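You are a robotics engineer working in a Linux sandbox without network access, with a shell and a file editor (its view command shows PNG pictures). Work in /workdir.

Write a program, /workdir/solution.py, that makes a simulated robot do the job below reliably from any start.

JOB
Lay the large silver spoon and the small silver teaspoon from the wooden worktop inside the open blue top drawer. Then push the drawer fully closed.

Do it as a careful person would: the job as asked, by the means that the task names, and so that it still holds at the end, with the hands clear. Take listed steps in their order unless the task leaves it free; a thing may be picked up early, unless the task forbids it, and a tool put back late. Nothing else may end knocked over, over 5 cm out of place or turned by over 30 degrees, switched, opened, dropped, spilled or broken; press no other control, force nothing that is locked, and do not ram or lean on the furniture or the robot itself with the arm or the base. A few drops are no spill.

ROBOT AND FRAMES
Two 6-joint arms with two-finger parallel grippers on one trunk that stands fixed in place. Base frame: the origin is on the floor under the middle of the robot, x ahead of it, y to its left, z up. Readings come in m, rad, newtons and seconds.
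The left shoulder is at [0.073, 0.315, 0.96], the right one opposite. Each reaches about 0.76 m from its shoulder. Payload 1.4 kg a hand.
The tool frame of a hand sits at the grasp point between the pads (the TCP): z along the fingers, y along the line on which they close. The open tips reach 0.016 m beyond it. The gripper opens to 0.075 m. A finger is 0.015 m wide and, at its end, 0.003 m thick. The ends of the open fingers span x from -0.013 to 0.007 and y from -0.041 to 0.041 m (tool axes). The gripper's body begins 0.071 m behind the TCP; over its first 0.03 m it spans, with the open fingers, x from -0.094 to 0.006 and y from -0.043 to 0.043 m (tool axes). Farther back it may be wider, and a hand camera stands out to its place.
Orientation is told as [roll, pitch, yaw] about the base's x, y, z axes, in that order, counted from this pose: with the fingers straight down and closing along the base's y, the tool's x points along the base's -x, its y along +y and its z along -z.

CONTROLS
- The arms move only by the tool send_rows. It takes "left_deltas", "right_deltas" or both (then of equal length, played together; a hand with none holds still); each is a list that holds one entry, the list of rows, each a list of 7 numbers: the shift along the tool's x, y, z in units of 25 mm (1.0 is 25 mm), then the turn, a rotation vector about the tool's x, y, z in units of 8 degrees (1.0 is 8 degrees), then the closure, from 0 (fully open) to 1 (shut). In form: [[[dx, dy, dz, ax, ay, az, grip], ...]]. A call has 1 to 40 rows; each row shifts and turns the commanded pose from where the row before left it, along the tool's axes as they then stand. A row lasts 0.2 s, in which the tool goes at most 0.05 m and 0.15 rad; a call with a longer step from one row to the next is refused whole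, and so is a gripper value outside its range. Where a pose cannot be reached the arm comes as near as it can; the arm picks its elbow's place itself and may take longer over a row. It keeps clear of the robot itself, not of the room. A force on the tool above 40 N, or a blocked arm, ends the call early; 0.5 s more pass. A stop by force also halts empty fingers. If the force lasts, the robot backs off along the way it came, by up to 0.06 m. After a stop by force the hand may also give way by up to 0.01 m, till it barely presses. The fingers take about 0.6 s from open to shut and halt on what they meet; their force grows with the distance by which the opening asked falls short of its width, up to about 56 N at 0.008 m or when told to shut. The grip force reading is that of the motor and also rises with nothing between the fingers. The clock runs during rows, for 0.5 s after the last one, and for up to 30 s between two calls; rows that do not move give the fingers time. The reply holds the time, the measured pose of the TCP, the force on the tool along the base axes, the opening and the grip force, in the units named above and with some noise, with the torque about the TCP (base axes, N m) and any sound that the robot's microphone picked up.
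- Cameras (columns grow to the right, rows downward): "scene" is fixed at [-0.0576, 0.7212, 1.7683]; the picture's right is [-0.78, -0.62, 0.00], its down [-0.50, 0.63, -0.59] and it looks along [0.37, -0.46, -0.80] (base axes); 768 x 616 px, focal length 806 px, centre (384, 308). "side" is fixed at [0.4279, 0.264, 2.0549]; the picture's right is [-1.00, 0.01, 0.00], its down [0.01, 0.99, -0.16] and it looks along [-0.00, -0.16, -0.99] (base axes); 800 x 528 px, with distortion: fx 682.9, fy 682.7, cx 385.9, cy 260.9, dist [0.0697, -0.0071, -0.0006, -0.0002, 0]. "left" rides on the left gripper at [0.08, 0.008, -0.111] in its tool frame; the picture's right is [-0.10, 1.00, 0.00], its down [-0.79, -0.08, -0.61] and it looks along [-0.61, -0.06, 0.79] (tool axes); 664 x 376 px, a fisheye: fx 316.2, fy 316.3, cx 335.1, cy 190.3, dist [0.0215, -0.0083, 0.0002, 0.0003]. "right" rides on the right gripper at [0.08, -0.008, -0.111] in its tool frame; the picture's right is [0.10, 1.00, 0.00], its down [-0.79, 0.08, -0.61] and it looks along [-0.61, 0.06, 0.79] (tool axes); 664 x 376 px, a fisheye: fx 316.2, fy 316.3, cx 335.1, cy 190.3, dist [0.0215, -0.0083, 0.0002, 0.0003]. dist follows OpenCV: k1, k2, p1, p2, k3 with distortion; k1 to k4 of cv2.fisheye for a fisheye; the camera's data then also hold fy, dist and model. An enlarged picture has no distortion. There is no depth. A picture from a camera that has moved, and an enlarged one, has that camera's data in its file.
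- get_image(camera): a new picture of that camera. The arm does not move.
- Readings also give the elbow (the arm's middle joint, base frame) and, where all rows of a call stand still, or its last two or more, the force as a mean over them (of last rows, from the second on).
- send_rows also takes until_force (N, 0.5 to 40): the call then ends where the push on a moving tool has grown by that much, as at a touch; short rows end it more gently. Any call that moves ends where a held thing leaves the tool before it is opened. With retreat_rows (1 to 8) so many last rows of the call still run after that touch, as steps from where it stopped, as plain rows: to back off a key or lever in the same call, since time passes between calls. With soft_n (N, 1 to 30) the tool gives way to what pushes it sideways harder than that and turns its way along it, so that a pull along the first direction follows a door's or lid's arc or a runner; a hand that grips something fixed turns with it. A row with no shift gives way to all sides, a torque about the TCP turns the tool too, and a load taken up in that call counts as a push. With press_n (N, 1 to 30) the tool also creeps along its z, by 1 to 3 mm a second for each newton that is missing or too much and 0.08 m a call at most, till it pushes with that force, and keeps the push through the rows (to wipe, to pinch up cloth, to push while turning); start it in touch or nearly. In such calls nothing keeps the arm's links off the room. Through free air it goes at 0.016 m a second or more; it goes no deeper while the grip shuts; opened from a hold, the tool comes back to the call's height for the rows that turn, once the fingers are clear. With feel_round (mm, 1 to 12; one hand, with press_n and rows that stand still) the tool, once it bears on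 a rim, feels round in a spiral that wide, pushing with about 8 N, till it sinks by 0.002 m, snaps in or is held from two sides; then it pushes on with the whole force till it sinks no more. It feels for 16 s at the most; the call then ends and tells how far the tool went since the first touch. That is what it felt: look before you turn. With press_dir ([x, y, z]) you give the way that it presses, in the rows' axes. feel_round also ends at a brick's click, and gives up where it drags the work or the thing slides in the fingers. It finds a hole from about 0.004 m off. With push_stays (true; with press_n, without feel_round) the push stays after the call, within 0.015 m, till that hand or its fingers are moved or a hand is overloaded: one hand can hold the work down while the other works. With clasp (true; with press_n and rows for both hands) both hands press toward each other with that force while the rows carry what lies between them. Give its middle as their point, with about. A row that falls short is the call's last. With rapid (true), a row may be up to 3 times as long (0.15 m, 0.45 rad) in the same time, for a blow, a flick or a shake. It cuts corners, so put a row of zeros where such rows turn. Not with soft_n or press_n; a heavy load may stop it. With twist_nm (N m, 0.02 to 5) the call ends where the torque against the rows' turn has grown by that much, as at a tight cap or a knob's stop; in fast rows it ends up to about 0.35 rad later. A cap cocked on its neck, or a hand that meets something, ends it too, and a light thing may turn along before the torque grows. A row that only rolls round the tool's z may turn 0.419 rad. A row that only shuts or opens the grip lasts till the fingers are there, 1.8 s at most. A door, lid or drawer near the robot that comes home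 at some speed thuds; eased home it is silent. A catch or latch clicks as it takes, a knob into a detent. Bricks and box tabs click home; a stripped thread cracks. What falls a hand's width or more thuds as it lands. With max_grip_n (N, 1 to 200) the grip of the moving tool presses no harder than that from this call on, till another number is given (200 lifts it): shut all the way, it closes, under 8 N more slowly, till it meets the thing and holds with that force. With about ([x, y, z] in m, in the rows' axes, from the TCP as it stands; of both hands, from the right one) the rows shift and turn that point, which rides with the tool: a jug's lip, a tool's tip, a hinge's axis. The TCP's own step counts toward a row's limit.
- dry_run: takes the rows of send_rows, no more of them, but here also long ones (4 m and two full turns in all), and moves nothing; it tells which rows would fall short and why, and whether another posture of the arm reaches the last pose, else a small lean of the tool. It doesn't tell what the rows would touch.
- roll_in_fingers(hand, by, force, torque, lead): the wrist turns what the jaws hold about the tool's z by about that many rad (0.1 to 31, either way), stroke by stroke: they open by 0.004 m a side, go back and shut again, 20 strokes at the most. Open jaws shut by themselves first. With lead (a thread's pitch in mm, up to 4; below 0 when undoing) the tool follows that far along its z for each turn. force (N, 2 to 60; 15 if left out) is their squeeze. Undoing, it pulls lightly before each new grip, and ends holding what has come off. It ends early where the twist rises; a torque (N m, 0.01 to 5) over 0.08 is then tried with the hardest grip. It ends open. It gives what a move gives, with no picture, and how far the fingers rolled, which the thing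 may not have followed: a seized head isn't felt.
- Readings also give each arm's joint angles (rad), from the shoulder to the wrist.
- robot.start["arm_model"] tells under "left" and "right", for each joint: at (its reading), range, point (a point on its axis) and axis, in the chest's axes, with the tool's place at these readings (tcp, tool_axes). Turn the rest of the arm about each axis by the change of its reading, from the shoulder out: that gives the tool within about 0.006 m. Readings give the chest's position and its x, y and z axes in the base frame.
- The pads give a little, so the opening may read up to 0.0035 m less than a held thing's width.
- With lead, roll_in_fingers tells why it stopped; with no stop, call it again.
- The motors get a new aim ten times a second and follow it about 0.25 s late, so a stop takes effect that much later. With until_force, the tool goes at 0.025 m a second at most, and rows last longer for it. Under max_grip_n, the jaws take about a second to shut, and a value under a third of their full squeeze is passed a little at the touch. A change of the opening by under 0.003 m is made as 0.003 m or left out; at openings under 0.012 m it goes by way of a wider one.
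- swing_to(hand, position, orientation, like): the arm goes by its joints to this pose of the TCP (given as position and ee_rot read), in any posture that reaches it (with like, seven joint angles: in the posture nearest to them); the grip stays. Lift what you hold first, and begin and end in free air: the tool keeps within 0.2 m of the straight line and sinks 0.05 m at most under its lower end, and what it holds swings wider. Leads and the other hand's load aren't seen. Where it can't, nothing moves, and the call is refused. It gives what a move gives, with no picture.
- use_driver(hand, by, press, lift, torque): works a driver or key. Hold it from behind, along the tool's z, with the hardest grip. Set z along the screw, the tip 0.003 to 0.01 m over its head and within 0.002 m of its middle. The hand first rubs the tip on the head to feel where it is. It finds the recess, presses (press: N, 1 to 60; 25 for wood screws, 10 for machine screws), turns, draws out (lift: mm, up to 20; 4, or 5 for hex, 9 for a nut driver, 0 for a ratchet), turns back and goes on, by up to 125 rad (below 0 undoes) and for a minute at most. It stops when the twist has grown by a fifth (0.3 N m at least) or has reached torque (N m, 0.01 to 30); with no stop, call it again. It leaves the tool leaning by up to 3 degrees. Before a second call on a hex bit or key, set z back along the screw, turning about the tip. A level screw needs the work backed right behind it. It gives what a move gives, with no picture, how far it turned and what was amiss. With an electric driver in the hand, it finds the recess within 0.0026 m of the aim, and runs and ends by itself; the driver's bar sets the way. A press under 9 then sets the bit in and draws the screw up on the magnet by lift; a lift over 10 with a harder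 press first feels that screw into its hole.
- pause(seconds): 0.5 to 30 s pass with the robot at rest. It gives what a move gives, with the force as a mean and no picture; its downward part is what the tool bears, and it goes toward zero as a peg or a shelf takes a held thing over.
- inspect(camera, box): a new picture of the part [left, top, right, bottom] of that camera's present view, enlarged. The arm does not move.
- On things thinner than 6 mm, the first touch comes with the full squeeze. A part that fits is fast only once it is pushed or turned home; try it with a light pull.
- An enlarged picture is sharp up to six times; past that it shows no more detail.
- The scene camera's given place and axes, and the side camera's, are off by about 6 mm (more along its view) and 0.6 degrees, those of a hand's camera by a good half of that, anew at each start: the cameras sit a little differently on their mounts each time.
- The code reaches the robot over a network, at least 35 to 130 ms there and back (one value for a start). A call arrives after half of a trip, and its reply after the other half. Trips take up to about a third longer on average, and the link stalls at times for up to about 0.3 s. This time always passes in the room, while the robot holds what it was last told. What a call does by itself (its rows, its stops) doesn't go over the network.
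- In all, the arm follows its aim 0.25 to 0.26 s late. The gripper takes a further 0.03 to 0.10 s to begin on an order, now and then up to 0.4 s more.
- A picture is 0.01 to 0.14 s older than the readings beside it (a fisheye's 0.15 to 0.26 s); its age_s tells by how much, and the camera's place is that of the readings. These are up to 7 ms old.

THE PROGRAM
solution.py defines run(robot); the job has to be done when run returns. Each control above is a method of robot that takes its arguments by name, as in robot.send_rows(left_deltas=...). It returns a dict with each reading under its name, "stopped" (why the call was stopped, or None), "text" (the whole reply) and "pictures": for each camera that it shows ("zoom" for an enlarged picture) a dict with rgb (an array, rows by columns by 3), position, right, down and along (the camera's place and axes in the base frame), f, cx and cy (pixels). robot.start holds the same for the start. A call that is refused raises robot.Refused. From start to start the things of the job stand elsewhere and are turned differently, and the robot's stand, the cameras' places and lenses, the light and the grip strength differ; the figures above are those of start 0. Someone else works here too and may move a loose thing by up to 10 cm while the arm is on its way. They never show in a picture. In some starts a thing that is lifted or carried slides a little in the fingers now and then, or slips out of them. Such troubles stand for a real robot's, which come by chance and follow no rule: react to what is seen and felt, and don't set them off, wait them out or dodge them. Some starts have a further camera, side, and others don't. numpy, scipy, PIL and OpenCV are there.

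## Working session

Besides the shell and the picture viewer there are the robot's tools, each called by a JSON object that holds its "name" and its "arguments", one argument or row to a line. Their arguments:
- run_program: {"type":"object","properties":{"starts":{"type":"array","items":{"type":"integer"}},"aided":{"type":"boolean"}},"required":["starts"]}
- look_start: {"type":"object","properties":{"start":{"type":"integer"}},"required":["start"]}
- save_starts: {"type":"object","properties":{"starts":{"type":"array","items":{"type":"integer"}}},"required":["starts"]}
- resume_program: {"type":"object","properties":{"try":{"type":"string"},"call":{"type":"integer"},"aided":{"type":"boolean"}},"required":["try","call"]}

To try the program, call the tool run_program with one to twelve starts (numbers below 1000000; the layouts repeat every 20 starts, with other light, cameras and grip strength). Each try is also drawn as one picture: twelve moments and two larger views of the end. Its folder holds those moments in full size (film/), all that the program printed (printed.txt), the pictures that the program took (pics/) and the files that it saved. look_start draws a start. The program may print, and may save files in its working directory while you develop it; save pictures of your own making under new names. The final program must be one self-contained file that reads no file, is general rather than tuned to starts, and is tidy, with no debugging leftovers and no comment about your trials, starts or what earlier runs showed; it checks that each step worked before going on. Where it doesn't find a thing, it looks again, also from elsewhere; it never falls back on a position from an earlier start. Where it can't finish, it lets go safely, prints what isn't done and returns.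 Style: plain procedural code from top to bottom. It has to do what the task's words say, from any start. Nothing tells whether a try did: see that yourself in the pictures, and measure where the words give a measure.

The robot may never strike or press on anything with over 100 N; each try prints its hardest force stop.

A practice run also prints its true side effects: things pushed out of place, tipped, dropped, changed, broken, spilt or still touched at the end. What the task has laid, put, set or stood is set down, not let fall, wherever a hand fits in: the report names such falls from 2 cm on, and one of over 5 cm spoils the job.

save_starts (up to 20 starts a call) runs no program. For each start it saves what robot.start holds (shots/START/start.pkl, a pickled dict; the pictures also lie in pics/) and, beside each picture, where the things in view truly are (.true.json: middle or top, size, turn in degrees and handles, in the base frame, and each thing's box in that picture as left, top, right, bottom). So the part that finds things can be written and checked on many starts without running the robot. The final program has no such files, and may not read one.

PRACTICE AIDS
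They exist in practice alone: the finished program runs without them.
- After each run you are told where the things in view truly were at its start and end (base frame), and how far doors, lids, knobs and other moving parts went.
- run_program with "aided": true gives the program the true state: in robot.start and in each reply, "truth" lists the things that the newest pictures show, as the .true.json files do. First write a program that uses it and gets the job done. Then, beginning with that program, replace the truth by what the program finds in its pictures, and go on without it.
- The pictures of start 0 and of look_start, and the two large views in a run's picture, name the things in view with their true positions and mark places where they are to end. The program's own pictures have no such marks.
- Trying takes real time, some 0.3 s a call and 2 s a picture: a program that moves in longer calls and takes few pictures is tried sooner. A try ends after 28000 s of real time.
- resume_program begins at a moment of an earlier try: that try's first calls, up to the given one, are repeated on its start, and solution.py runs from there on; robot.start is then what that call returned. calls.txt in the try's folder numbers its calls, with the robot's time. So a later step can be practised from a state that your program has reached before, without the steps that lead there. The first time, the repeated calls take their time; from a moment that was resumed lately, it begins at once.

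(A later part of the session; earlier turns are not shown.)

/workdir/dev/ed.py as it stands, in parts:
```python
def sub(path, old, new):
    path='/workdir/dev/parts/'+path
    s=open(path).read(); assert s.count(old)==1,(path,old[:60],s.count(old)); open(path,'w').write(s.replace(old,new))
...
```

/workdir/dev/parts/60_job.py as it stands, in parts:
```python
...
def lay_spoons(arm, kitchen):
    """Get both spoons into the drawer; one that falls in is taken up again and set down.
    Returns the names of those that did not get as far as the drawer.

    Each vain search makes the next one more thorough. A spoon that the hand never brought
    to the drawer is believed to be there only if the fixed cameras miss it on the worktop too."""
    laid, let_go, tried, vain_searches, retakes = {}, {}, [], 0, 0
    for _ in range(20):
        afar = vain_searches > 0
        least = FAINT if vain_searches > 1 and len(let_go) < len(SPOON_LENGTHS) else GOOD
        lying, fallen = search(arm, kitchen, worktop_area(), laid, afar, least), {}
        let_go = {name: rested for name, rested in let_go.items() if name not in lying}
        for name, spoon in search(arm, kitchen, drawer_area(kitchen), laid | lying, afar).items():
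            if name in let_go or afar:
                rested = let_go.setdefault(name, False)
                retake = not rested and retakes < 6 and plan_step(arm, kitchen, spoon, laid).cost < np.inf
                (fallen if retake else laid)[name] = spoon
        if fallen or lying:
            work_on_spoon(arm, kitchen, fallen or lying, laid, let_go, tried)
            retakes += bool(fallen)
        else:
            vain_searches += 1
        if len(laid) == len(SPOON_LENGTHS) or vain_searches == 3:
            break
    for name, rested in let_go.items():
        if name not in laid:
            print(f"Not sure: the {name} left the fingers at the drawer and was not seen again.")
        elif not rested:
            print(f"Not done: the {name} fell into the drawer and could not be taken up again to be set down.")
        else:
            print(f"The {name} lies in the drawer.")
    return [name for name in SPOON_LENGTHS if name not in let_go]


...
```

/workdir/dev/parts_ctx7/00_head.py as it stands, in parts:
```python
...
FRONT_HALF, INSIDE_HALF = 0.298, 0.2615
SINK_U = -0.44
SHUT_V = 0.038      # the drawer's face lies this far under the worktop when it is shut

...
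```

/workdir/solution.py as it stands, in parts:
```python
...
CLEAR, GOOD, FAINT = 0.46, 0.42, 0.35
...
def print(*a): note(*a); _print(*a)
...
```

```bash
cd /workdir && ls runs/029_start413 | head -20 && grep -v '^  #' runs/029_start413/trace.txt | grep -v 'look twist' | cut -c1-220 | tail -120
```

```text
calls.txt
film
film.png
log.pkl
ov_012_find.jpg
ov_014_find.jpg
ov_016_find.jpg
ov_018_find.jpg
ov_023_track.jpg
ov_026_track.jpg
ov_030_find.jpg
ov_032_find.jpg
ov_034_find.jpg
ov_036_find.jpg
ov_038_find.jpg
ov_040_find.jpg
ov_045_track.jpg
ov_049_find.jpg
ov_051_find.jpg
ov_053_find.jpg
FIND drawer 
KITCHEN 0.231 [0.6435 0.168 ] -44.8 front -0.279 err [ 2. -0.] 0.2
AFAR
FIND drawer 
KITCHEN 0.236 [0.6519 0.1698] -45.1 front -0.284 err [7. 7.] -0.1
AFAR
FIND drawer 
PLAN teaspoon cost 14.9 rake a0.33 l30 pull [-0.04 -0.06]
FIND top 
TRACK hover tea k[-237  153  907] y176.2 s0.30(0.37 0.40 0.22) err[2 8] -1.7 step [ 4.9  0.  -3.9] tip [ 0.31  2.74 32.99]
EVENT rake_spoon None o0.0000 spo k[-224  142  921] y40 t6 tea k[-265  135  922] y193 t36
FIND top 
FIND top 
FIND top 
FIND top 
FIND top 
KITCHEN 0.238 [0.6426 0.1682] -44.8 front -0.278 err [ 2. -1.] 0.2
AFAR
FIND top tea k[-219  141  917] y43.6 s0.54(0.55 0.62 0.47) err[ 52 -30] -161.3
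KITCHEN 0.237 [0.6521 0.1708] -45.2 front -0.285 err [7. 8.] -0.2
AFAR
FIND top 
FIND drawer 
FIND drawer 
FIND drawer 
FIND drawer 
FIND drawer spo k[ 160 -241  762] y185.2 s0.43(0.40 0.40 0.45) err[-352  416] 145.3
PLAN spoon cost inf None
PLAN teaspoon cost 0.1 grasp a-0.26 t0 l24 room 0.047 to tea k[-20 -97 760] y0.0
FIND top 
TRACK hover tea k[-218  137  914] y42.9 s0.25(0.34 0.18 0.23) err[ 50 -34] -162.0 step [-1.6 -4.2 -2.1] tip [-0.25  4.1  28.66]
TRACK touch tea k[-228  140  909] y45.3 s0.28(0.54 0.02 0.26) err[ 44 -27] -159.6 step [-5.   9.2 -0.5] tip [-0.19 -7.62  5.5 ]
EVENT grip_spoon False o0.0000 spo k[-222  153  919] y36 t2 tea k[-278  128  917] y206 t13
FIND top 
FIND top tea k[-250  125  911] y220.9 s0.48(0.64 0.47 0.39) err[-19  21] 15.0
PLAN teaspoon cost 1.1 grasp a-0.26 t180 l34 room 0.047 to tea k[-60 -97 760] y180.0
FIND top 
TRACK hover tea k[-244  121  912] y217.1 s0.16(0.28 0.17 0.10) err[-23  26] 11.2 step [-2.5  6.7  1.4] tip [-0.26 -7.42 34.08]
EVENT grip_spoon False o0.0194 spo k[-222  153  919] y36 t2 tea k[-278  128  917] y206 t13
FIND top 
FIND top tea k[-249  126  912] y221.3 s0.43(0.60 0.42 0.34) err[-20  21] 15.4
FIND top 
FIND top 
FIND top tea k[-242  128  909] y219.4 s0.46(0.62 0.62 0.32) err[-28  24] 13.5
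PLAN teaspoon cost 1.5 grasp a-0.26 t180 l36 room 0.047 to tea k[-60 -97 760] y180.0
FIND top tea k[-228  140  922] y214.1 s0.43(0.44 0.57 0.35) err[-49  19] 8.2
PLAN teaspoon cost 2.7 grasp a-0.26 t183 l40 room 0.049 to tea k[-60 -97 760] y177.0
TRACK hover tea k[-226  140  922] y212.7 s0.21(0.27 0.35 0.13) err[-50  18] 6.8 step [-1.1  1.1 -0.4] tip [-0.26 -0.82 32.72]
TRACK touch tea k[-231  146  898] y213.0 s0.29(0.22 0.34 0.28) err[-49  11] 7.1 step [ 1.3 -7.8 -0.5] tip [-0.27  8.74  6.19]
EVENT grip_spoon True o0.0054 spo k[-219  151  919] y37 t21 tea k[-278  128  917] y206 t13
EVENT set_down True o0.0053 spo k[-42 -95 772] y3 t19 tea k[-278  128  917] y206 t13
FIND drawer spo k[-48 -90 763] y3.4 s0.54(0.59 0.25 0.68) err[-5  7] -0.5
FIND top 
FIND top 
FIND top 
FIND top 
FIND top 
KITCHEN 0.233 [0.6421 0.1675] -44.9 front -0.277 err [ 2. -2.] 0.1
AFAR
FIND top tea k[-275  119  913] y207.1 s0.54(0.62 0.56 0.47) err[ 2 10] 1.2
KITCHEN 0.237 [0.6517 0.1707] -45.2 front -0.285 err [6. 7.] -0.2
AFAR
FIND top tea k[-269  126  913] y207.6 s0.44(0.47 0.40 0.43) err[-7  7] 1.7
PLAN teaspoon cost 1.2 grasp a-0.26 t183 l32 room 0.049 to tea k[-60 -97 760] y177.0
FIND top 
TRACK hover tea k[-274  124  911] y207.6 s0.22(0.26 0.22 0.19) err[-2  6] 1.7 step [-3.6 -3.5 -1.3] tip [-0.24  4.67 28.34]
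EVENT grip_spoon False o0.0192 spo k[-43 -97 769] y4 t17 tea k[-278  128  917] y206 t13
FIND top 
FIND top 
FIND top 
FIND top 
FIND top 
KITCHEN 0.233 [0.6431 0.1681] -44.8 front -0.278 err [ 2. -1.] 0.2
AFAR
FIND top tea k[-275  119  912] y207.0 s0.54(0.62 0.57 0.47) err[ 1 10] 1.1
KITCHEN 0.239 [0.6515 0.17  ] -45.2 front -0.284 err [7. 7.] -0.2
AFAR
FIND top tea k[-268  126  913] y207.5 s0.44(0.46 0.40 0.43) err[-7  7] 1.6
PLAN teaspoon cost 1.0 grasp a-0.26 t180 l32 room 0.047 to tea k[-60 -97 760] y180.0
FIND top 
TRACK hover tea k[-266  119  917] y208.6 s0.15(0.08 0.16 0.17) err[-6 14] 2.7 step [-8.1  4.6  4.8] tip [-0.21 -4.16 26.34]
EVENT grip_spoon False o0.0197 spo k[-43 -97 769] y4 t17 tea k[-278  128  917] y206 t13
FIND top 
FIND top 
FIND top 
FIND top 
FIND top 
KITCHEN 0.235 [0.6422 0.1676] -44.9 front -0.277 err [ 2. -2.] 0.1
AFAR
FIND top tea k[-275  119  912] y207.1 s0.54(0.62 0.57 0.47) err[ 1 10] 1.2
KITCHEN 0.236 [0.6524 0.1708] -45.2 front -0.285 err [7. 8.] -0.2
AFAR
FIND top tea k[-268  125  914] y207.5 s0.44(0.47 0.40 0.43) err[-7  7] 1.6
PLAN teaspoon cost 1.2 grasp a-0.26 t183 l32 room 0.049 to tea k[-60 -97 760] y177.0
FIND top 
TRACK hover tea k[-276  117  910] y209.0 s0.09(0.07 0.19 0.05) err[ 3 11] 3.1 step [ 1.6  1.6 -1.8] tip [-0.28 -0.29 28.  ]
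EVENT grip_spoon False o0.0200 spo k[-43 -97 769] y4 t17 tea k[-278  128  917] y206 t13
FIND top 
FIND top 
FIND top 
FIND top 
FIND top 
KITCHEN 0.236 [0.6423 0.1674] -44.9 front -0.277 err [ 2. -2.] 0.1
AFAR
FIND top tea k[-275  119  913] y207.1 s0.54(0.62 0.57 0.47) err[ 1 10] 1.2
KITCHEN 0.235 [0.6522 0.1703] -45.0 front -0.285 err [7. 7.] -0.0
AFAR
FIND top tea k[-392  -15  914] y179.0 s0.45(0.65 0.42 0.36) err[112 146] -26.9
PLAN teaspoon cost 1.0 grasp a-0.26 t180 l32 room 0.047 to tea k[-60 -97 760] y180.0
FIND top 
TRACK hover tea k[-273  121  912] y207.6 s0.21(0.23 0.16 0.21) err[-1 10] 1.7 step [-2.8 -0.4 -0.4] tip [-0.25  1.37 27.66]
TRACK touch tea k[-277  120  901] y208.6 s0.16(0.19 0.18 0.13) err[3 8] 2.7 step [ 3.9 -1.9  0.1] tip [-0.28  2.5   5.24]
EVENT grip_spoon True o0.0018 spo k[-43 -97 769] y4 t17 tea k[-273  129  921] y197 t88
EVENT set_down True o0.0018 spo k[-36 -93 769] y3 t15 tea k[-49 -92 788] y172 t84
FIND drawer tea k[-27 -83 767] y353.4 s0.53(0.52 0.56 0.49) err[36  6] -175.5
Not done: the spoon fell into the drawer and could not be taken up again to be set down.
The teaspoon lies in the drawer.
EVENT push_home True o0.0000 spo k[-36 229 768] y7 t14 tea k[-63 248 768] y178 t176
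The drawer is shut.
grip- grip- rake rake rake rake rake grip- grip- grip+ set_+ grip- grip- grip- grip+ set_+ push+ calls 432 t 1043.8
```

```bash
cd /workdir/dev && python3 - <<'EOF'
from ed import sub
f='60_job.py'
sub(f,"            if name in let_go or afar:\n","            if name in let_go or (afar and spoon.score > CLEAR):\n")
sub(f,'''    Each vain search makes the next one more thorough. A spoon that the hand never brought
    to the drawer is believed to be there only if the fixed cameras miss it on the worktop too."""''',
'''    Each vain search makes the next one more thorough. A spoon that the hand never brought to the
    drawer is believed to be there only if it shows clearly and the fixed cameras miss it on the worktop."""''')
sub(f,'''print(f"Not done: the {name} fell into the drawer and could not be taken up again to be set down.")''',
'''print(f"Not done: the {name} is in the drawer but was not set down, and could not be taken up again.")''')
sub('00_head.py',"SINK_U = -0.44\n","SINK_U = -0.44      # the sink begins left of this\n")
EOF
sh build.sh && awk 'length>120' sol.py | wc -l; grep -c GAIN ../solution.py
```

```text
0
0
```

{"name": "run_program", "arguments": {
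  "starts": [429,430,431,432,433,435,436,437,439,421,425,427],
  "aided": true
}}

```text
start 429: the program ran to its end; ended at 210 s after 99 calls; force stops 0; side effects: none; picture: runs/030_start429/film.png
truly, at the start (base frame, m): spoon middle [0.677, 0.118, 0.919], turned -33.0 degrees; top shake counter drawer inside top [0.71, 0.027, 0.76], turned -45.0 degrees; teaspoon middle [0.735, 0.165, 0.917], turned 138.0 degrees; top shake counter drawer middle [0.663, -0.02, 0.778], slid to 0.32 (shut 0.0, open 0.475); gym towel middle [0.614, -0.465, 1.132], its own corners [[0.709, -0.363, 1.019], [0.515, -0.546, 1.032], [0.526, -0.564, 1.026], [0.716, -0.38, 1.037]], 12% lying open; shaker cup middle [0.693, 0.481, 0.985], turned 135.0 degrees
truly, at the end (base frame, m): spoon middle [0.893, 0.198, 0.768], turned -45.0 degrees; teaspoon middle [0.803, 0.217, 0.767], turned 132.0 degrees; top shake counter drawer middle [0.89, 0.206, 0.778], slid to -0.0 (shut 0.0, open 0.475); gym towel middle [0.614, -0.465, 1.132], its own corners [[0.709, -0.363, 1.019], [0.515, -0.546, 1.032], [0.526, -0.564, 1.026], [0.716, -0.38, 1.037]], 12% lying open
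truly, parts that move: top shake counter drawer slides from 0 (shut) to 475 (open) mm: 320 at the start, 0 to 320 on the way, -0 at the end; shake mixer power switch slides from 0 (shut) to 16 (open) mm: 0 at the start, 0 to 0 on the way, 0 at the end; shake mixer cup holder turns from 0 (shut) to 360 (open) degrees: -0 at the start, -0 to -0 on the way, -0 at the end; second shake counter drawer slides from 0 (shut) to 475 (open) mm: 0 at the start, 0 to 0 on the way, 0 at the end; third shake counter drawer slides from 0 (shut) to 475 (open) mm: 0 at the start, 0 to 0 on the way, 0 at the end
The spoon lies in the drawer.
The teaspoon lies in the drawer.
The drawer is shut.
grip+ set_+ rake grip+ set_+ push+ calls 99 t 210.0

start 430: the program ran to its end; ended at 361 s after 171 calls; force stops 0; side effects: none; picture: runs/030_start430/film.png
truly, at the start (base frame, m): spoon middle [0.669, 0.328, 0.919], turned -52.0 degrees; top shake counter drawer inside top [0.64, 0.168, 0.76], turned -45.0 degrees; teaspoon middle [0.53, 0.326, 0.917], turned -68.0 degrees; top shake counter drawer middle [0.593, 0.121, 0.778], slid to 0.32 (shut 0.0, open 0.475); gym towel middle [0.543, -0.324, 1.132], its own corners [[0.639, -0.222, 1.019], [0.444, -0.405, 1.032], [0.455, -0.423, 1.026], [0.645, -0.238, 1.037]], 12% lying open; whey tablet middle [0.74, 0.384, 0.922], turned -175.0 degrees; whey tablet middle [0.73, 0.423, 0.922], turned 135.0 degrees; whey tablet dish middle [0.746, 0.407, 0.917], turned 135.0 degrees; whey tablet middle [0.768, 0.413, 0.922], turned -125.0 degrees; shaker cup middle [0.622, 0.622, 0.985], turned 135.0 degrees; shaker cup middle [0.707, 0.566, 0.985], turned 135.0 degrees; shaker lid middle [0.622, 0.622, 1.077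], turned 135.0 degrees; shaker lid middle [0.707, 0.566, 1.077], turned 135.0 degrees
truly, at the end (base frame, m): spoon middle [0.737, 0.313, 0.769], turned 157.0 degrees; teaspoon middle [0.807, 0.349, 0.767], turned -45.0 degrees; top shake counter drawer middle [0.819, 0.347, 0.778], slid to 0.0 (shut 0.0, open 0.475); gym towel middle [0.543, -0.324, 1.132], its own corners [[0.639, -0.222, 1.019], [0.444, -0.405, 1.032], [0.455, -0.423, 1.026], [0.645, -0.238, 1.037]], 12% lying open
truly, parts that move: top shake counter drawer slides from 0 (shut) to 475 (open) mm: 320 at the start, 0 to 320.1 on the way, 0 at the end; shake mixer power switch slides from 0 (shut) to 16 (open) mm: 0 at the start, 0 to 0 on the way, 0 at the end; second shake counter drawer slides from 0 (shut) to 475 (open) mm: 0 at the start, 0 to 0 on the way, 0 at the end; third shake counter drawer slides from 0 (shut) to 475 (open) mm: 0 at the start, 0 to 0 on the way, 0 at the end; shake mixer cup holder turns from 0 (shut) to 360 (open) degrees: -0 at the start, -0 to -0 on the way, -0 at the end
The teaspoon lies in the drawer.
The spoon lies in the drawer.
The drawer is shut.
grip+ set_+ rake rake rake rake rake grip- grip+ set_+ push+ calls 171 t 360.5

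start 431: the program ran to its end; ended at 224 s after 112 calls; force stops 0; side effects: none; picture: runs/030_start431/film.png
truly, at the start (base frame, m): spoon middle [0.665, 0.199, 0.919], turned -42.0 degrees; top shake counter drawer inside top [0.71, -0.044, 0.76], turned -45.0 degrees; teaspoon middle [0.623, 0.065, 0.917], turned 135.0 degrees; top shake counter drawer middle [0.663, -0.091, 0.778], slid to 0.32 (shut 0.0, open 0.475); gym towel middle [0.614, -0.536, 1.132], its own corners [[0.709, -0.434, 1.019], [0.515, -0.617, 1.032], [0.526, -0.635, 1.026], [0.716, -0.45, 1.037]], 12% lying open; shaker cup middle [0.693, 0.41, 0.985], turned 135.0 degrees
truly, at the end (base frame, m): spoon middle [0.851, 0.094, 0.768], turned -56.0 degrees; teaspoon middle [0.767, 0.16, 0.767], turned 79.0 degrees; top shake counter drawer middle [0.89, 0.135, 0.778], slid to -0.0 (shut 0.0, open 0.475); gym towel middle [0.614, -0.536, 1.132], its own corners [[0.709, -0.434, 1.019], [0.515, -0.617, 1.032], [0.526, -0.635, 1.026], [0.716, -0.45, 1.037]], 12% lying open
truly, parts that move: top shake counter drawer slides from 0 (shut) to 475 (open) mm: 320 at the start, -0 to 320.2 on the way, -0 at the end; shake mixer power switch slides from 0 (shut) to 16 (open) mm: 0 at the start, 0 to 0 on the way, 0 at the end; shake mixer cup holder turns from 0 (shut) to 360 (open) degrees: -0 at the start, -0 to -0 on the way, -0 at the end; second shake counter drawer slides from 0 (shut) to 475 (open) mm: 0 at the start, 0 to 0 on the way, 0 at the end; third shake counter drawer slides from 0 (shut) to 475 (open) mm: 0 at the start, 0 to 0 on the way, 0 at the end
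The spoon lies in the drawer.
The teaspoon lies in the drawer.
The drawer is shut.
grip+ set_+ rake rake grip+ set_+ push+ calls 112 t 224.5

start 432: the program ran to its end; ended at 204 s after 94 calls; force stops 0; side effects: none; picture: runs/030_start432/film.png
truly, at the start (base frame, m): spoon middle [0.729, 0.078, 0.919], turned 144.0 degrees; top shake counter drawer inside top [0.675, -0.009, 0.76], turned -45.0 degrees; teaspoon middle [0.588, 0.1, 0.917], turned 135.0 degrees; top shake counter drawer middle [0.628, -0.056, 0.778], slid to 0.32 (shut 0.0, open 0.475); gym towel middle [0.578, -0.5, 1.132], its own corners [[0.674, -0.398, 1.019], [0.48, -0.582, 1.032], [0.49, -0.6, 1.026], [0.68, -0.415, 1.037]], 12% lying open; shaker cup middle [0.658, 0.445, 0.985], turned 135.0 degrees
truly, at the end (base frame, m): spoon middle [0.777, 0.165, 0.769], turned 132.0 degrees; teaspoon middle [0.814, 0.208, 0.767], turned 134.0 degrees; top shake counter drawer middle [0.854, 0.171, 0.778], slid to 0.0 (shut 0.0, open 0.475); gym towel middle [0.578, -0.5, 1.132], its own corners [[0.674, -0.398, 1.019], [0.48, -0.582, 1.032], [0.49, -0.6, 1.026], [0.68, -0.415, 1.037]], 12% lying open
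truly, parts that move: top shake counter drawer slides from 0 (shut) to 475 (open) mm: 320 at the start, 0 to 320.1 on the way, 0 at the end; shake mixer power switch slides from 0 (shut) to 16 (open) mm: 0 at the start, 0 to 0 on the way, 0 at the end; shake mixer cup holder turns from 0 (shut) to 360 (open) degrees: -0 at the start, -0 to -0 on the way, -0 at the end; second shake counter drawer slides from 0 (shut) to 475 (open) mm: 0 at the start, 0 to 0 on the way, 0 at the end; third shake counter drawer slides from 0 (shut) to 475 (open) mm: 0 at the start, 0 to 0 on the way, 0 at the end
The teaspoon lies in the drawer.
The spoon lies in the drawer.
The drawer is shut.
grip+ set_+ rake grip+ set_+ push+ calls 94 t 204.3

start 433: the program ran to its end; ended at 672 s after 375 calls; force stops 0; side effects: none; picture: runs/030_start433/film.png
truly, at the start (base frame, m): spoon middle [0.636, 0.313, 0.919], turned -50.0 degrees; top shake counter drawer inside top [0.64, 0.168, 0.76], turned -45.0 degrees; teaspoon middle [0.667, 0.368, 0.917], turned 138.0 degrees; top shake counter drawer middle [0.593, 0.121, 0.778], slid to 0.32 (shut 0.0, open 0.475); gym towel middle [0.543, -0.324, 1.132], its own corners [[0.639, -0.222, 1.019], [0.444, -0.405, 1.032], [0.455, -0.423, 1.026], [0.645, -0.238, 1.037]], 12% lying open; whey tablet middle [0.74, 0.384, 0.922], turned -175.0 degrees; whey tablet middle [0.73, 0.423, 0.922], turned 135.0 degrees; whey tablet dish middle [0.746, 0.407, 0.917], turned 135.0 degrees; whey tablet middle [0.768, 0.413, 0.922], turned -125.0 degrees; shaker cup middle [0.622, 0.622, 0.985], turned 135.0 degrees; shaker cup middle [0.707, 0.566, 0.985], turned 135.0 degrees; shaker lid middle [0.622, 0.622, 1.077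], turned 135.0 degrees; shaker lid middle [0.707, 0.566, 1.077], turned 135.0 degrees
truly, at the end (base frame, m): spoon middle [0.836, 0.347, 0.768], turned -49.0 degrees; teaspoon middle [0.776, 0.312, 0.767], turned -34.0 degrees; top shake counter drawer middle [0.819, 0.347, 0.778], slid to -0.0 (shut 0.0, open 0.475); gym towel middle [0.543, -0.324, 1.132], its own corners [[0.639, -0.222, 1.019], [0.444, -0.405, 1.032], [0.455, -0.423, 1.026], [0.645, -0.238, 1.037]], 12% lying open
truly, parts that move: top shake counter drawer slides from 0 (shut) to 475 (open) mm: 320 at the start, 0 to 320.1 on the way, -0 at the end; shake mixer power switch slides from 0 (shut) to 16 (open) mm: 0 at the start, 0 to 0 on the way, 0 at the end; second shake counter drawer slides from 0 (shut) to 475 (open) mm: 0 at the start, 0 to 0 on the way, 0 at the end; third shake counter drawer slides from 0 (shut) to 475 (open) mm: 0 at the start, 0 to 0 on the way, 0 at the end; shake mixer cup holder turns from 0 (shut) to 360 (open) degrees: -0 at the start, -0 to -0 on the way, -0 at the end
The spoon lies in the drawer.
The teaspoon lies in the drawer.
The drawer is shut.
grip+ set_+ rake rake rake rake rake rake rake rake rake rake rake rake rake grip+ set_- set_- rake grip+ set_+ push+ calls 375 t 672.0

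start 435: the program ran to its end; ended at 239 s after 112 calls; force stops 0; side effects: none; picture: runs/030_start435/film.png
truly, at the start (base frame, m): spoon middle [0.65, 0.194, 0.919], turned -45.0 degrees; top shake counter drawer inside top [0.71, 0.027, 0.76], turned -45.0 degrees; teaspoon middle [0.623, 0.136, 0.917], turned 135.0 degrees; top shake counter drawer middle [0.663, -0.02, 0.778], slid to 0.32 (shut 0.0, open 0.475); gym towel middle [0.614, -0.465, 1.132], its own corners [[0.709, -0.363, 1.019], [0.515, -0.546, 1.032], [0.526, -0.564, 1.026], [0.716, -0.38, 1.037]], 12% lying open; shaker cup middle [0.693, 0.481, 0.985], turned 135.0 degrees
truly, at the end (base frame, m): spoon middle [0.876, 0.161, 0.768], turned -47.0 degrees; teaspoon middle [0.842, 0.285, 0.767], turned 132.0 degrees; top shake counter drawer middle [0.89, 0.206, 0.778], slid to -0.0 (shut 0.0, open 0.475); gym towel middle [0.614, -0.465, 1.132], its own corners [[0.709, -0.363, 1.019], [0.515, -0.546, 1.032], [0.526, -0.564, 1.026], [0.716, -0.38, 1.037]], 12% lying open
truly, parts that move: top shake counter drawer slides from 0 (shut) to 475 (open) mm: 320 at the start, 0 to 320 on the way, -0 at the end; shake mixer power switch slides from 0 (shut) to 16 (open) mm: 0 at the start, 0 to 0 on the way, 0 at the end; second shake counter drawer slides from 0 (shut) to 475 (open) mm: 0 at the start, 0 to 0 on the way, 0 at the end; third shake counter drawer slides from 0 (shut) to 475 (open) mm: 0 at the start, 0 to 0 on the way, 0 at the end
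The spoon lies in the drawer.
The teaspoon lies in the drawer.
The drawer is shut.
grip+ set_+ grip- rake grip+ set_+ push+ calls 112 t 239.0

start 436: the program ran to its end; ended at 293 s after 147 calls; force stops 0; side effects: none; picture: runs/030_start436/film.png
truly, at the start (base frame, m): spoon middle [0.632, 0.187, 0.919], turned 121.0 degrees; top shake counter drawer inside top [0.64, 0.027, 0.76], turned -45.0 degrees; teaspoon middle [0.476, 0.262, 0.917], turned 60.0 degrees; top shake counter drawer middle [0.593, -0.02, 0.778], slid to 0.32 (shut 0.0, open 0.475); gym towel middle [0.543, -0.465, 1.132], its own corners [[0.639, -0.363, 1.019], [0.444, -0.546, 1.032], [0.455, -0.564, 1.026], [0.645, -0.38, 1.037]], 12% lying open; shaker cup middle [0.622, 0.481, 0.985], turned 135.0 degrees; whey tablet middle [0.73, 0.281, 0.922], turned 135.0 degrees; shaker lid middle [0.622, 0.481, 1.077], turned 135.0 degrees; whey tablet middle [0.74, 0.243, 0.922], turned -175.0 degrees; whey tablet dish middle [0.746, 0.265, 0.917], turned 135.0 degrees
truly, at the end (base frame, m): spoon middle [0.703, 0.214, 0.769], turned 129.0 degrees; teaspoon middle [0.771, 0.204, 0.767], turned -45.0 degrees; top shake counter drawer middle [0.819, 0.206, 0.778], slid to -0.0 (shut 0.0, open 0.475); gym towel middle [0.543, -0.465, 1.132], its own corners [[0.639, -0.363, 1.019], [0.444, -0.546, 1.032], [0.455, -0.564, 1.026], [0.645, -0.38, 1.037]], 12% lying open
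truly, parts that move: top shake counter drawer slides from 0 (shut) to 475 (open) mm: 320 at the start, 0 to 320 on the way, -0 at the end; shake mixer power switch slides from 0 (shut) to 16 (open) mm: 0 at the start, 0 to 0 on the way, 0 at the end; second shake counter drawer slides from 0 (shut) to 475 (open) mm: 0 at the start, 0 to 0 on the way, 0 at the end; third shake counter drawer slides from 0 (shut) to 475 (open) mm: 0 at the start, 0 to 0 on the way, 0 at the end
The teaspoon lies in the drawer.
The spoon lies in the drawer.
The drawer is shut.
grip+ set_+ rake grip+ set_- grip+ set_- grip+ set_+ push+ calls 147 t 293.1

start 437: the program ran to its end; ended at 707 s after 303 calls; force stops 0; side effects: snack spoon was dropped, not set down; picture: runs/030_start437/film.png
truly, at the start (base frame, m): spoon middle [0.764, 0.124, 0.919], turned -36.0 degrees; top shake counter drawer inside top [0.71, 0.027, 0.76], turned -45.0 degrees; teaspoon middle [0.636, 0.189, 0.917], turned -126.0 degrees; top shake counter drawer middle [0.663, -0.02, 0.778], slid to 0.32 (shut 0.0, open 0.475); gym towel middle [0.614, -0.465, 1.132], its own corners [[0.709, -0.363, 1.019], [0.515, -0.546, 1.032], [0.526, -0.564, 1.026], [0.716, -0.38, 1.037]], 12% lying open; shaker cup middle [0.693, 0.481, 0.985], turned 135.0 degrees
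truly, at the end (base frame, m): spoon middle [0.889, 0.167, 0.769], turned -133.0 degrees; teaspoon middle [0.763, 0.188, 0.767], turned 138.0 degrees; top shake counter drawer middle [0.89, 0.206, 0.778], slid to -0.0 (shut 0.0, open 0.475); gym towel middle [0.614, -0.465, 1.132], its own corners [[0.709, -0.363, 1.019], [0.515, -0.546, 1.032], [0.526, -0.564, 1.026], [0.716, -0.38, 1.037]], 12% lying open
truly, parts that move: top shake counter drawer slides from 0 (shut) to 475 (open) mm: 320 at the start, 0 to 320 on the way, -0 at the end; shake mixer power switch slides from 0 (shut) to 16 (open) mm: 0 at the start, 0 to 0 on the way, 0 at the end; second shake counter drawer slides from 0 (shut) to 475 (open) mm: 0 at the start, 0 to 0 on the way, 0 at the end; third shake counter drawer slides from 0 (shut) to 475 (open) mm: 0 at the start, 0 to 0 on the way, 0 at the end
The teaspoon lies in the drawer.
Not done: the spoon is in the drawer but was not set down, and could not be taken up again.
The drawer is shut.
rake rake grip+ set_+ rake grip+ set_- rake rake rake rake rake rake push+ calls 303 t 706.7

start 439: the program ran to its end; ended at 191 s after 88 calls; force stops 0; side effects: none; picture: runs/030_start439/film.png
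truly, at the start (base frame, m): spoon middle [0.622, 0.089, 0.919], turned 143.0 degrees; top shake counter drawer inside top [0.64, 0.027, 0.76], turned -45.0 degrees; teaspoon middle [0.607, 0.234, 0.917], turned 138.0 degrees; top shake counter drawer middle [0.593, -0.02, 0.778], slid to 0.32 (shut 0.0, open 0.475); gym towel middle [0.543, -0.465, 1.132], its own corners [[0.639, -0.363, 1.019], [0.444, -0.546, 1.032], [0.455, -0.564, 1.026], [0.645, -0.38, 1.037]], 12% lying open; shaker cup middle [0.622, 0.481, 0.985], turned 135.0 degrees; whey tablet middle [0.73, 0.281, 0.922], turned 135.0 degrees; shaker lid middle [0.622, 0.481, 1.077], turned 135.0 degrees; whey tablet middle [0.74, 0.243, 0.922], turned -175.0 degrees; whey tablet dish middle [0.746, 0.265, 0.917], turned 135.0 degrees
truly, at the end (base frame, m): spoon middle [0.727, 0.211, 0.769], turned 113.0 degrees; teaspoon middle [0.776, 0.234, 0.767], turned 135.0 degrees; top shake counter drawer middle [0.819, 0.206, 0.778], slid to -0.0 (shut 0.0, open 0.475); gym towel middle [0.543, -0.465, 1.132], its own corners [[0.639, -0.363, 1.019], [0.444, -0.546, 1.032], [0.455, -0.564, 1.026], [0.645, -0.38, 1.037]], 12% lying open
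truly, parts that move: top shake counter drawer slides from 0 (shut) to 475 (open) mm: 320 at the start, 0 to 320.1 on the way, -0 at the end; shake mixer power switch slides from 0 (shut) to 16 (open) mm: 0 at the start, 0 to 0 on the way, 0 at the end; second shake counter drawer slides from 0 (shut) to 475 (open) mm: 0 at the start, 0 to 0 on the way, 0 at the end; third shake counter drawer slides from 0 (shut) to 475 (open) mm: 0 at the start, 0 to 0 on the way, 0 at the end; shake mixer cup holder turns from 0 (shut) to 360 (open) degrees: -0 at the start, -0 to -0 on the way, -0 at the end
The teaspoon lies in the drawer.
The spoon lies in the drawer.
The drawer is shut.
grip+ set_+ grip+ set_+ push+ calls 88 t 190.5

start 421: the program ran to its end; ended at 167 s after 78 calls; force stops 0; side effects: none; picture: runs/030_start421/film.png
truly, at the start (base frame, m): spoon middle [0.598, 0.363, 0.919], turned 130.0 degrees; top shake counter drawer inside top [0.64, 0.168, 0.76], turned -45.0 degrees; teaspoon middle [0.577, 0.266, 0.917], turned -34.0 degrees; top shake counter drawer middle [0.593, 0.121, 0.778], slid to 0.32 (shut 0.0, open 0.475); gym towel middle [0.543, -0.324, 1.132], its own corners [[0.639, -0.222, 1.019], [0.444, -0.405, 1.032], [0.455, -0.423, 1.026], [0.645, -0.238, 1.037]], 12% lying open; shaker cup middle [0.622, 0.622, 0.985], turned 135.0 degrees
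truly, at the end (base frame, m): spoon middle [0.742, 0.344, 0.769], turned 135.0 degrees; teaspoon middle [0.79, 0.367, 0.767], turned -45.0 degrees; top shake counter drawer middle [0.819, 0.347, 0.778], slid to -0.0 (shut 0.0, open 0.475); gym towel middle [0.543, -0.324, 1.132], its own corners [[0.639, -0.222, 1.019], [0.444, -0.405, 1.032], [0.455, -0.423, 1.026], [0.645, -0.238, 1.037]], 12% lying open
truly, parts that move: top shake counter drawer slides from 0 (shut) to 475 (open) mm: 320 at the start, 0 to 320 on the way, -0 at the end; shake mixer power switch slides from 0 (shut) to 16 (open) mm: 0 at the start, 0 to 0 on the way, 0 at the end; second shake counter drawer slides from 0 (shut) to 475 (open) mm: 0 at the start, 0 to 0 on the way, 0 at the end; third shake counter drawer slides from 0 (shut) to 475 (open) mm: 0 at the start, 0 to 0 on the way, 0 at the end
The teaspoon lies in the drawer.
The spoon lies in the drawer.
The drawer is shut.
grip+ set_+ grip+ set_+ push+ calls 78 t 167.2

start 425: the program ran to its end; ended at 228 s after 110 calls; force stops 0; side effects: none; picture: runs/030_start425/film.png
truly, at the start (base frame, m): spoon middle [0.547, 0.227, 0.919], turned 128.0 degrees; top shake counter drawer inside top [0.64, 0.027, 0.76], turned -45.0 degrees; teaspoon middle [0.553, 0.136, 0.917], turned 135.0 degrees; top shake counter drawer middle [0.593, -0.02, 0.778], slid to 0.32 (shut 0.0, open 0.475); gym towel middle [0.543, -0.465, 1.132], its own corners [[0.639, -0.363, 1.019], [0.444, -0.546, 1.032], [0.455, -0.564, 1.026], [0.645, -0.38, 1.037]], 12% lying open; shaker cup middle [0.622, 0.481, 0.985], turned 135.0 degrees; whey tablet middle [0.73, 0.281, 0.922], turned 135.0 degrees; shaker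 lid middle [0.622, 0.481, 1.077], turned 135.0 degrees; whey tablet middle [0.74, 0.243, 0.922], turned -175.0 degrees; whey tablet dish middle [0.746, 0.265, 0.917], turned 135.0 degrees
truly, at the end (base frame, m): spoon middle [0.769, 0.229, 0.769], turned 137.0 degrees; teaspoon middle [0.738, 0.174, 0.767], turned 144.0 degrees; top shake counter drawer middle [0.819, 0.206, 0.778], slid to -0.0 (shut 0.0, open 0.475); gym towel middle [0.543, -0.465, 1.132], its own corners [[0.639, -0.363, 1.019], [0.444, -0.546, 1.032], [0.455, -0.564, 1.026], [0.645, -0.38, 1.037]], 12% lying open
truly, parts that move: top shake counter drawer slides from 0 (shut) to 475 (open) mm: 320 at the start, 0 to 320.1 on the way, -0 at the end; shake mixer power switch slides from 0 (shut) to 16 (open) mm: 0 at the start, 0 to 0 on the way, 0 at the end; second shake counter drawer slides from 0 (shut) to 475 (open) mm: 0 at the start, 0 to 0 on the way, 0 at the end; third shake counter drawer slides from 0 (shut) to 475 (open) mm: 0 at the start, 0 to 0 on the way, 0 at the end
The spoon lies in the drawer.
The teaspoon lies in the drawer.
The drawer is shut.
grip+ set_- grip+ set_+ grip+ set_+ push+ calls 110 t 227.9

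start 427: the program ran to its end; ended at 180 s after 87 calls; force stops 0; side effects: none; picture: runs/030_start427/film.png
truly, at the start (base frame, m): spoon middle [0.623, 0.346, 0.919], turned 137.0 degrees; top shake counter drawer inside top [0.64, 0.168, 0.76], turned -45.0 degrees; teaspoon middle [0.553, 0.277, 0.917], turned 135.0 degrees; top shake counter drawer middle [0.593, 0.121, 0.778], slid to 0.32 (shut 0.0, open 0.475); gym towel middle [0.543, -0.324, 1.132], its own corners [[0.639, -0.222, 1.019], [0.444, -0.405, 1.032], [0.455, -0.423, 1.026], [0.645, -0.238, 1.037]], 12% lying open; shaker cup middle [0.622, 0.622, 0.985], turned 135.0 degrees
truly, at the end (base frame, m): spoon middle [0.756, 0.332, 0.769], turned 135.0 degrees; teaspoon middle [0.793, 0.374, 0.767], turned 134.0 degrees; top shake counter drawer middle [0.819, 0.347, 0.778], slid to -0.0 (shut 0.0, open 0.475); gym towel middle [0.543, -0.324, 1.132], its own corners [[0.639, -0.222, 1.019], [0.444, -0.405, 1.032], [0.455, -0.423, 1.026], [0.645, -0.238, 1.037]], 12% lying open
truly, parts that move: top shake counter drawer slides from 0 (shut) to 475 (open) mm: 320 at the start, 0 to 320 on the way, -0 at the end; shake mixer power switch slides from 0 (shut) to 16 (open) mm: 0 at the start, 0 to 0 on the way, 0 at the end; second shake counter drawer slides from 0 (shut) to 475 (open) mm: 0 at the start, 0 to 0 on the way, 0 at the end; third shake counter drawer slides from 0 (shut) to 475 (open) mm: 0 at the start, 0 to 0 on the way, 0 at the end; shake mixer cup holder turns from 0 (shut) to 360 (open) degrees: -0 at the start, -0 to -0 on the way, -0 at the end
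The teaspoon lies in the drawer.
The spoon lies in the drawer.
The drawer is shut.
grip+ set_+ grip+ set_+ push+ calls 87 t 179.9
```

```bash
cd /workdir && grep -v '^  #' runs/030_start437/trace.txt | grep -v 'look twist' | grep -v '^FIND [a-z]* *$' | cut -c1-200
```

```text
KITCHEN 0.179 [0.7071 0.0355] -45.2 front -0.279 err [-8.  1.] -0.2
KITCHEN 0.060 [ 0.8273 -0.4486] -129.2 front -0.182 err [ 419. -256.] -84.2
KITCHEN 0.145 [0.7234 0.0266] -45.1 front -0.288 err [10.  6.] -0.1
FIND top spo k[-48  94 919] y9.4 s0.66(0.70 0.68 0.61) err[-8 -2] 0.3 | tea k[-178   52  916] y279.8 s0.64(0.69 0.65 0.59) err[ 0 -1] 0.8
PLAN spoon cost 48.3 rake a-0.38 l46 pull [-0.02  0.06]
PLAN teaspoon cost 22.2 rake a0.33 l32 pull [-0.14  0.06]
FIND top spo k[-50  92 920] y9.6 s0.67(0.69 0.69 0.63) err[-11  -4] 0.5 | tea k[-177   52  914] y279.1 s0.65(0.69 0.58 0.64) err[ 1 -1] 0.1
PLAN teaspoon cost 22.3 rake a0.33 l32 pull [-0.14  0.06]
TRACK hover tea k[-174   52  915] y279.2 s0.05(0.05 0.19 0.01) err[61  5] 0.1 step [0.9 3.1 0.3] tip [ 0.33 -5.86 30.58]
EVENT rake_spoon None o0.0000 spo k[-40  98 919] y9 t0 tea k[-189  111  917] y279 t0
FIND top tea k[-190  112  916] y279.6 s0.68(0.64 0.64 0.69) err[-1 -1] 0.5 | spo k[-48  94 919] y9.5 s0.66(0.70 0.67 0.61) err[-8 -2] 0.4
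PLAN teaspoon cost 21.3 rake a0.33 l36 pull [-0.14 -0.  ]
PLAN spoon cost 48.3 rake a-0.38 l46 pull [-0.02  0.06]
FIND top tea k[-191  110  914] y279.7 s0.66(0.59 0.66 0.68) err[ 1 -2] 0.6
PLAN teaspoon cost 21.8 rake a0.33 l36 pull [-0.14 -0.  ]
TRACK hover tea k[-187  111  915] y279.9 s0.60(0.61 0.52 0.61) err[1 1] 0.8 step [0.3 3.3 0.5] tip [ 0.33 -4.77 33.64]
EVENT rake_spoon None o0.0000 spo k[-40  98 919] y9 t0 tea k[-313  114  924] y282 t50
FIND top spo k[-45  91 917] y9.1 s0.67(0.70 0.67 0.63) err[-6 -5] 0.1
FIND top tea k[-310  110  915] y278.3 s0.58(0.67 0.69 0.47) err[ 0 -2] 2.2
PLAN spoon cost 29.0 rake a-0.38 l42 pull [-0.12 -0.02]
PLAN teaspoon cost 1.8 grasp a-0.26 t177 l34 room 0.040 to tea k[-100 -148  760] y173.0
FIND top spo k[-46  86 918] y9.7 s0.68(0.73 0.69 0.63) err[ -8 -10] 0.6 | tea k[-307  101  917] y278.3 s0.60(0.67 0.68 0.53) err[9 0] 2.2
PLAN teaspoon cost 1.8 grasp a-0.26 t177 l34 room 0.040 to tea k[-100 -168  760] y173.0
TRACK hover tea k[-310  106  918] y278.6 s0.37(0.61 0.54 0.23) err[ 4 -3] 2.5 step [-5.5 -2.1  1.1] tip [-0.21  2.37 28.67]
TRACK touch tea k[-311  110  915] y277.6 s0.39(0.50 0.43 0.30) err[ 0 -3] 1.5 step [-3.9 -0.2  2.1] tip [-0.23 -0.15  3.27]
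EVENT grip_spoon True o0.0069 spo k[-40  98 919] y9 t0 tea k[-312  112  917] y274 t0
EVENT set_down True o0.0066 spo k[-40  98 919] y9 t0 tea k[ -93 -159  767] y171 t1
FIND drawer tea k[ -94 -163  767] y171.0 s0.65(0.76 0.64 0.58) err[-1  0] 1.0
FIND top spo k[-47  95 919] y9.5 s0.65(0.70 0.66 0.60) err[-7 -1] 0.4
PLAN spoon cost 27.8 rake a-0.38 l42 pull [-0.16 -0.02]
FIND top spo k[-45  92 919] y9.7 s0.64(0.72 0.66 0.57) err[-6 -4] 0.6
PLAN spoon cost 27.7 rake a-0.38 l42 pull [-0.16 -0.02]
TRACK hover spo k[-42  90 918] y9.2 s0.58(0.56 0.49 0.62) err[-3 -7] 0.1 step [ 2.8 -2.4 -0.7] tip [-0.39 -4.48 28.44]
EVENT rake_spoon None o0.0000 spo k[-189   80  919] y9 t4 tea k[ -94 -162  767] y170 t13
FIND top spo k[-193   74  916] y9.8 s0.55(0.39 0.48 0.68) err[ 0 -5] 0.7
PLAN spoon cost 2.2 grasp a-0.26 t0 l36 room 0.030 to spo k[-20 -78 760] y10.0
FIND top spo k[-199   77  915] y9.3 s0.67(0.65 0.68 0.65) err[-6 -1] 0.2
PLAN spoon cost 1.7 grasp a-0.26 t0 l34 room 0.031 to spo k[-20 -88 760] y0.0
TRACK hover spo k[-195   78  916] y8.9 s0.57(0.62 0.63 0.51) err[-2 -1] -0.2 step [3.8 0.2 0.8] tip [-0.28 -0.13 26.13]
TRACK touch spo k[-194   78  913] y8.7 s0.47(0.58 0.51 0.38) err[-1  0] -0.4 step [1.3 0.3 0. ] tip [-0.27  0.09  5.39]
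EVENT grip_spoon True o0.0104 spo k[-190   79  919] y10 t5 tea k[ -94 -162  767] y170 t13
EVENT set_down False o0.0000 spo k[-165  -60  768] y2 t14 tea k[ -94 -162  767] y170 t13
FIND drawer tea k[ -95 -163  767] y171.1 s0.68(0.75 0.65 0.64) err[0 1] 1.0 | spo k[-159  -60  760] y3.5 s0.62(0.60 0.67 0.59) err[7 0] 1.4
PLAN spoon cost 4.9 grasp a-0.26 t0 l12 room 0.020 to spo k[-140  -88  760] y30.0
PLAN spoon cost 4.9 grasp a-0.26 t0 l12 room 0.020 to spo k[-140  -88  760] y30.0
FIND drawer spo k[-163  -60  764] y3.5 s0.69(0.74 0.81 0.59) err[2 1] 1.5
PLAN spoon cost 23.7 rake a0.33 l42 pull [ 0.06 -0.04]
TRACK hover spo k[-160  -63  766] y3.7 s0.26(0.12 0.49 0.20) err[ 5 -3] 1.6 step [ 2.9 -3.5  1.3] tip [ 0.3   0.03 30.48]
EVENT rake_spoon None o0.0000 spo k[-108  -44  795] y326 t26 tea k[ -94 -162  767] y170 t13
FIND drawer tea k[ -95 -164  766] y171.1 s0.66(0.74 0.65 0.61) err[0 2] 1.1 | spo k[-85 -25 759] y301.4 s0.53(0.45 0.64 0.50) err[4 4] 0.4
PLAN spoon cost 44.2 rake a0.33 l46 pull [ 0.06 -0.1 ]
PLAN spoon cost 44.2 rake a0.33 l46 pull [ 0.06 -0.1 ]
FIND drawer tea k[ -94 -160  762] y171.2 s0.59(0.76 0.65 0.47) err[ 0 -2] 1.1 | spo k[-87 -22 760] y300.5 s0.55(0.60 0.67 0.46) err[0 5] -0.6
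PLAN spoon cost 47.1 rake a0.33 l50 pull [ 0.08 -0.1 ]
TRACK hover spo k[-85 -21 764] y304.3 s0.15(0.36 0.35 0.05) err[0 7] 3.2 step [0.1 2.2 3.7] tip [  0.31 -12.13  30.67]
TRACK hover spo k[-84 -22 764] y306.0 s0.17(0.43 0.36 0.06) err[3 7] 4.9 step [ 2.   0.  -0.2] tip [ 0.31 -3.96 38.67]
EVENT rake_spoon None o0.0000 spo k[  -7 -109  768] y297 t14 tea k[ -94 -162  767] y170 t13
FIND drawer tea k[ -94 -164  766] y170.8 s0.65(0.74 0.66 0.59) err[0 2] 0.8
FIND drawer tea k[ -95 -167  768] y170.8 s0.76(0.79 0.75 0.72) err[0 5] 0.7
FIND drawer tea k[ -95 -162  763] y171.3 s0.55(0.74 0.52 0.46) err[1 0] 1.2 | spo k[  -7 -109  762] y298.0 s0.43(0.49 0.46 0.36) err[0 0] 1.0
PLAN spoon cost 60.5 rake a-0.38 l56 pull [ 0.06 -0.02]
PLAN spoon cost 60.5 rake a-0.38 l56 pull [ 0.06 -0.02]
FIND drawer tea k[ -22 -177  768] y350.3 s0.42(0.60 0.40 0.34) err[74 -2] -179.8
PLAN spoon cost 60.6 rake a-0.38 l56 pull [ 0.06 -0.02]
TRACK hover spo k[  -3 -111  766] y297.9 s0.27(0.47 0.19 0.20) err[4 3] 0.8 step [-1.7  2.5  1.1] tip [-0.36 -5.89 34.69]
EVENT rake_spoon None o0.0000 spo k[  -9 -110  768] y297 t0 tea k[ -84 -170  767] y176 t13
FIND drawer spo k[ -10 -112  764] y297.5 s0.69(0.84 0.71 0.59) err[ 1 -2] 0.4 | tea k[ -82 -173  763] y178.9 s0.53(0.63 0.49 0.49) err[-1  2] 1.8
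PLAN spoon cost 59.5 rake a-0.38 l56 pull [ 0.06 -0.02]
PLAN spoon cost 59.5 rake a-0.38 l56 pull [ 0.06 -0.02]
FIND drawer spo k[  -9 -115  766] y297.3 s0.71(0.86 0.76 0.61) err[ 5 -2] 0.2 | tea k[ -87 -175  772] y179.6 s0.52(0.78 0.55 0.40) err[4 4] 2.5
PLAN spoon cost 60.1 rake a-0.38 l54 pull [ 0.06 -0.02]
TRACK hover spo k[ -12 -111  767] y298.4 s0.45(0.72 0.39 0.35) err[-1 -3] 1.3 step [-5.7 -0.7  0.7] tip [-0.35 -1.23 35.69]
EVENT rake_spoon None o0.0000 spo k[  18 -109  769] y272 t17 tea k[ -84 -171  767] y177 t13
FIND drawer spo k[  11 -113  767] y270.1 s0.62(0.65 0.69 0.56) err[ 4 -7] -2.0 | tea k[ -85 -173  767] y178.6 s0.52(0.59 0.51 0.47) err[0 2] 1.6
PLAN spoon cost 72.3 rake a0.33 l66 pull [ 0.06 -0.02]
PLAN spoon cost 72.3 rake a0.33 l66 pull [ 0.06 -0.02]
FIND drawer spo k[  13 -114  768] y268.8 s0.62(0.78 0.68 0.51) err[ 6 -5] -3.2 | tea k[ 14 -77 768] y110.5 s0.43(0.64 0.54 0.30) err[  53 -125] -66.6
PLAN spoon cost 74.2 rake a0.33 l66 pull [ 0.06 -0.02]
TRACK hover spo k[  14 -114  768] y267.9 s0.22(0.30 0.17 0.20) err[ 5 -3] -4.2 step [-0.6  1.3  0. ] tip [ 0.33 -3.34 34.55]
EVENT rake_spoon None o0.0000 spo k[  18 -109  769] y272 t17 tea k[ -80 -178  767] y182 t13
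FIND drawer spo k[  11 -110  766] y269.0 s0.66(0.72 0.70 0.59) err[ 2 -7] -3.1 | tea k[ 23 -84 762] y265.4 s0.45(0.51 0.45 0.40) err[-107   99] 83.3
PLAN spoon cost 72.0 rake a0.33 l66 pull [ 0.06 -0.02]
PLAN spoon cost 72.0 rake a0.33 l66 pull [ 0.06 -0.02]
FIND drawer spo k[  14 -114  767] y268.6 s0.59(0.73 0.70 0.48) err[ 5 -4] -3.5 | tea k[ 11 -80 771] y109.9 s0.48(0.64 0.57 0.36) err[  64 -124] -72.2
PLAN spoon cost 73.9 rake a0.33 l66 pull [ 0.06 -0.02]
TRACK hover spo k[  14 -114  768] y268.0 s0.23(0.33 0.10 0.22) err[ 6 -4] -4.1 step [0.5 0.2 0.3] tip [ 0.33 -1.93 35.35]
EVENT rake_spoon None o0.0000 spo k[  18 -109  769] y272 t17 tea k[ -84 -183  767] y182 t13
FIND drawer spo k[  10 -110  767] y269.1 s0.64(0.72 0.68 0.56) err[ 2 -8] -3.0 | tea k[ 13 -77 768] y108.0 s0.50(0.62 0.54 0.41) err[  72 -127] -75.1
The teaspoon lies in the drawer.
Not done: the spoon is in the drawer but was not set down, and could not be taken up again.
EVENT push_home True o0.0000 spo k[ 18 216 769] y272 t17 tea k[-86 142 767] y183 t18
The drawer is shut.
rake rake grip+ set_+ rake grip+ set_- rake rake rake rake rake rake push+ calls 303 t 706.7
```

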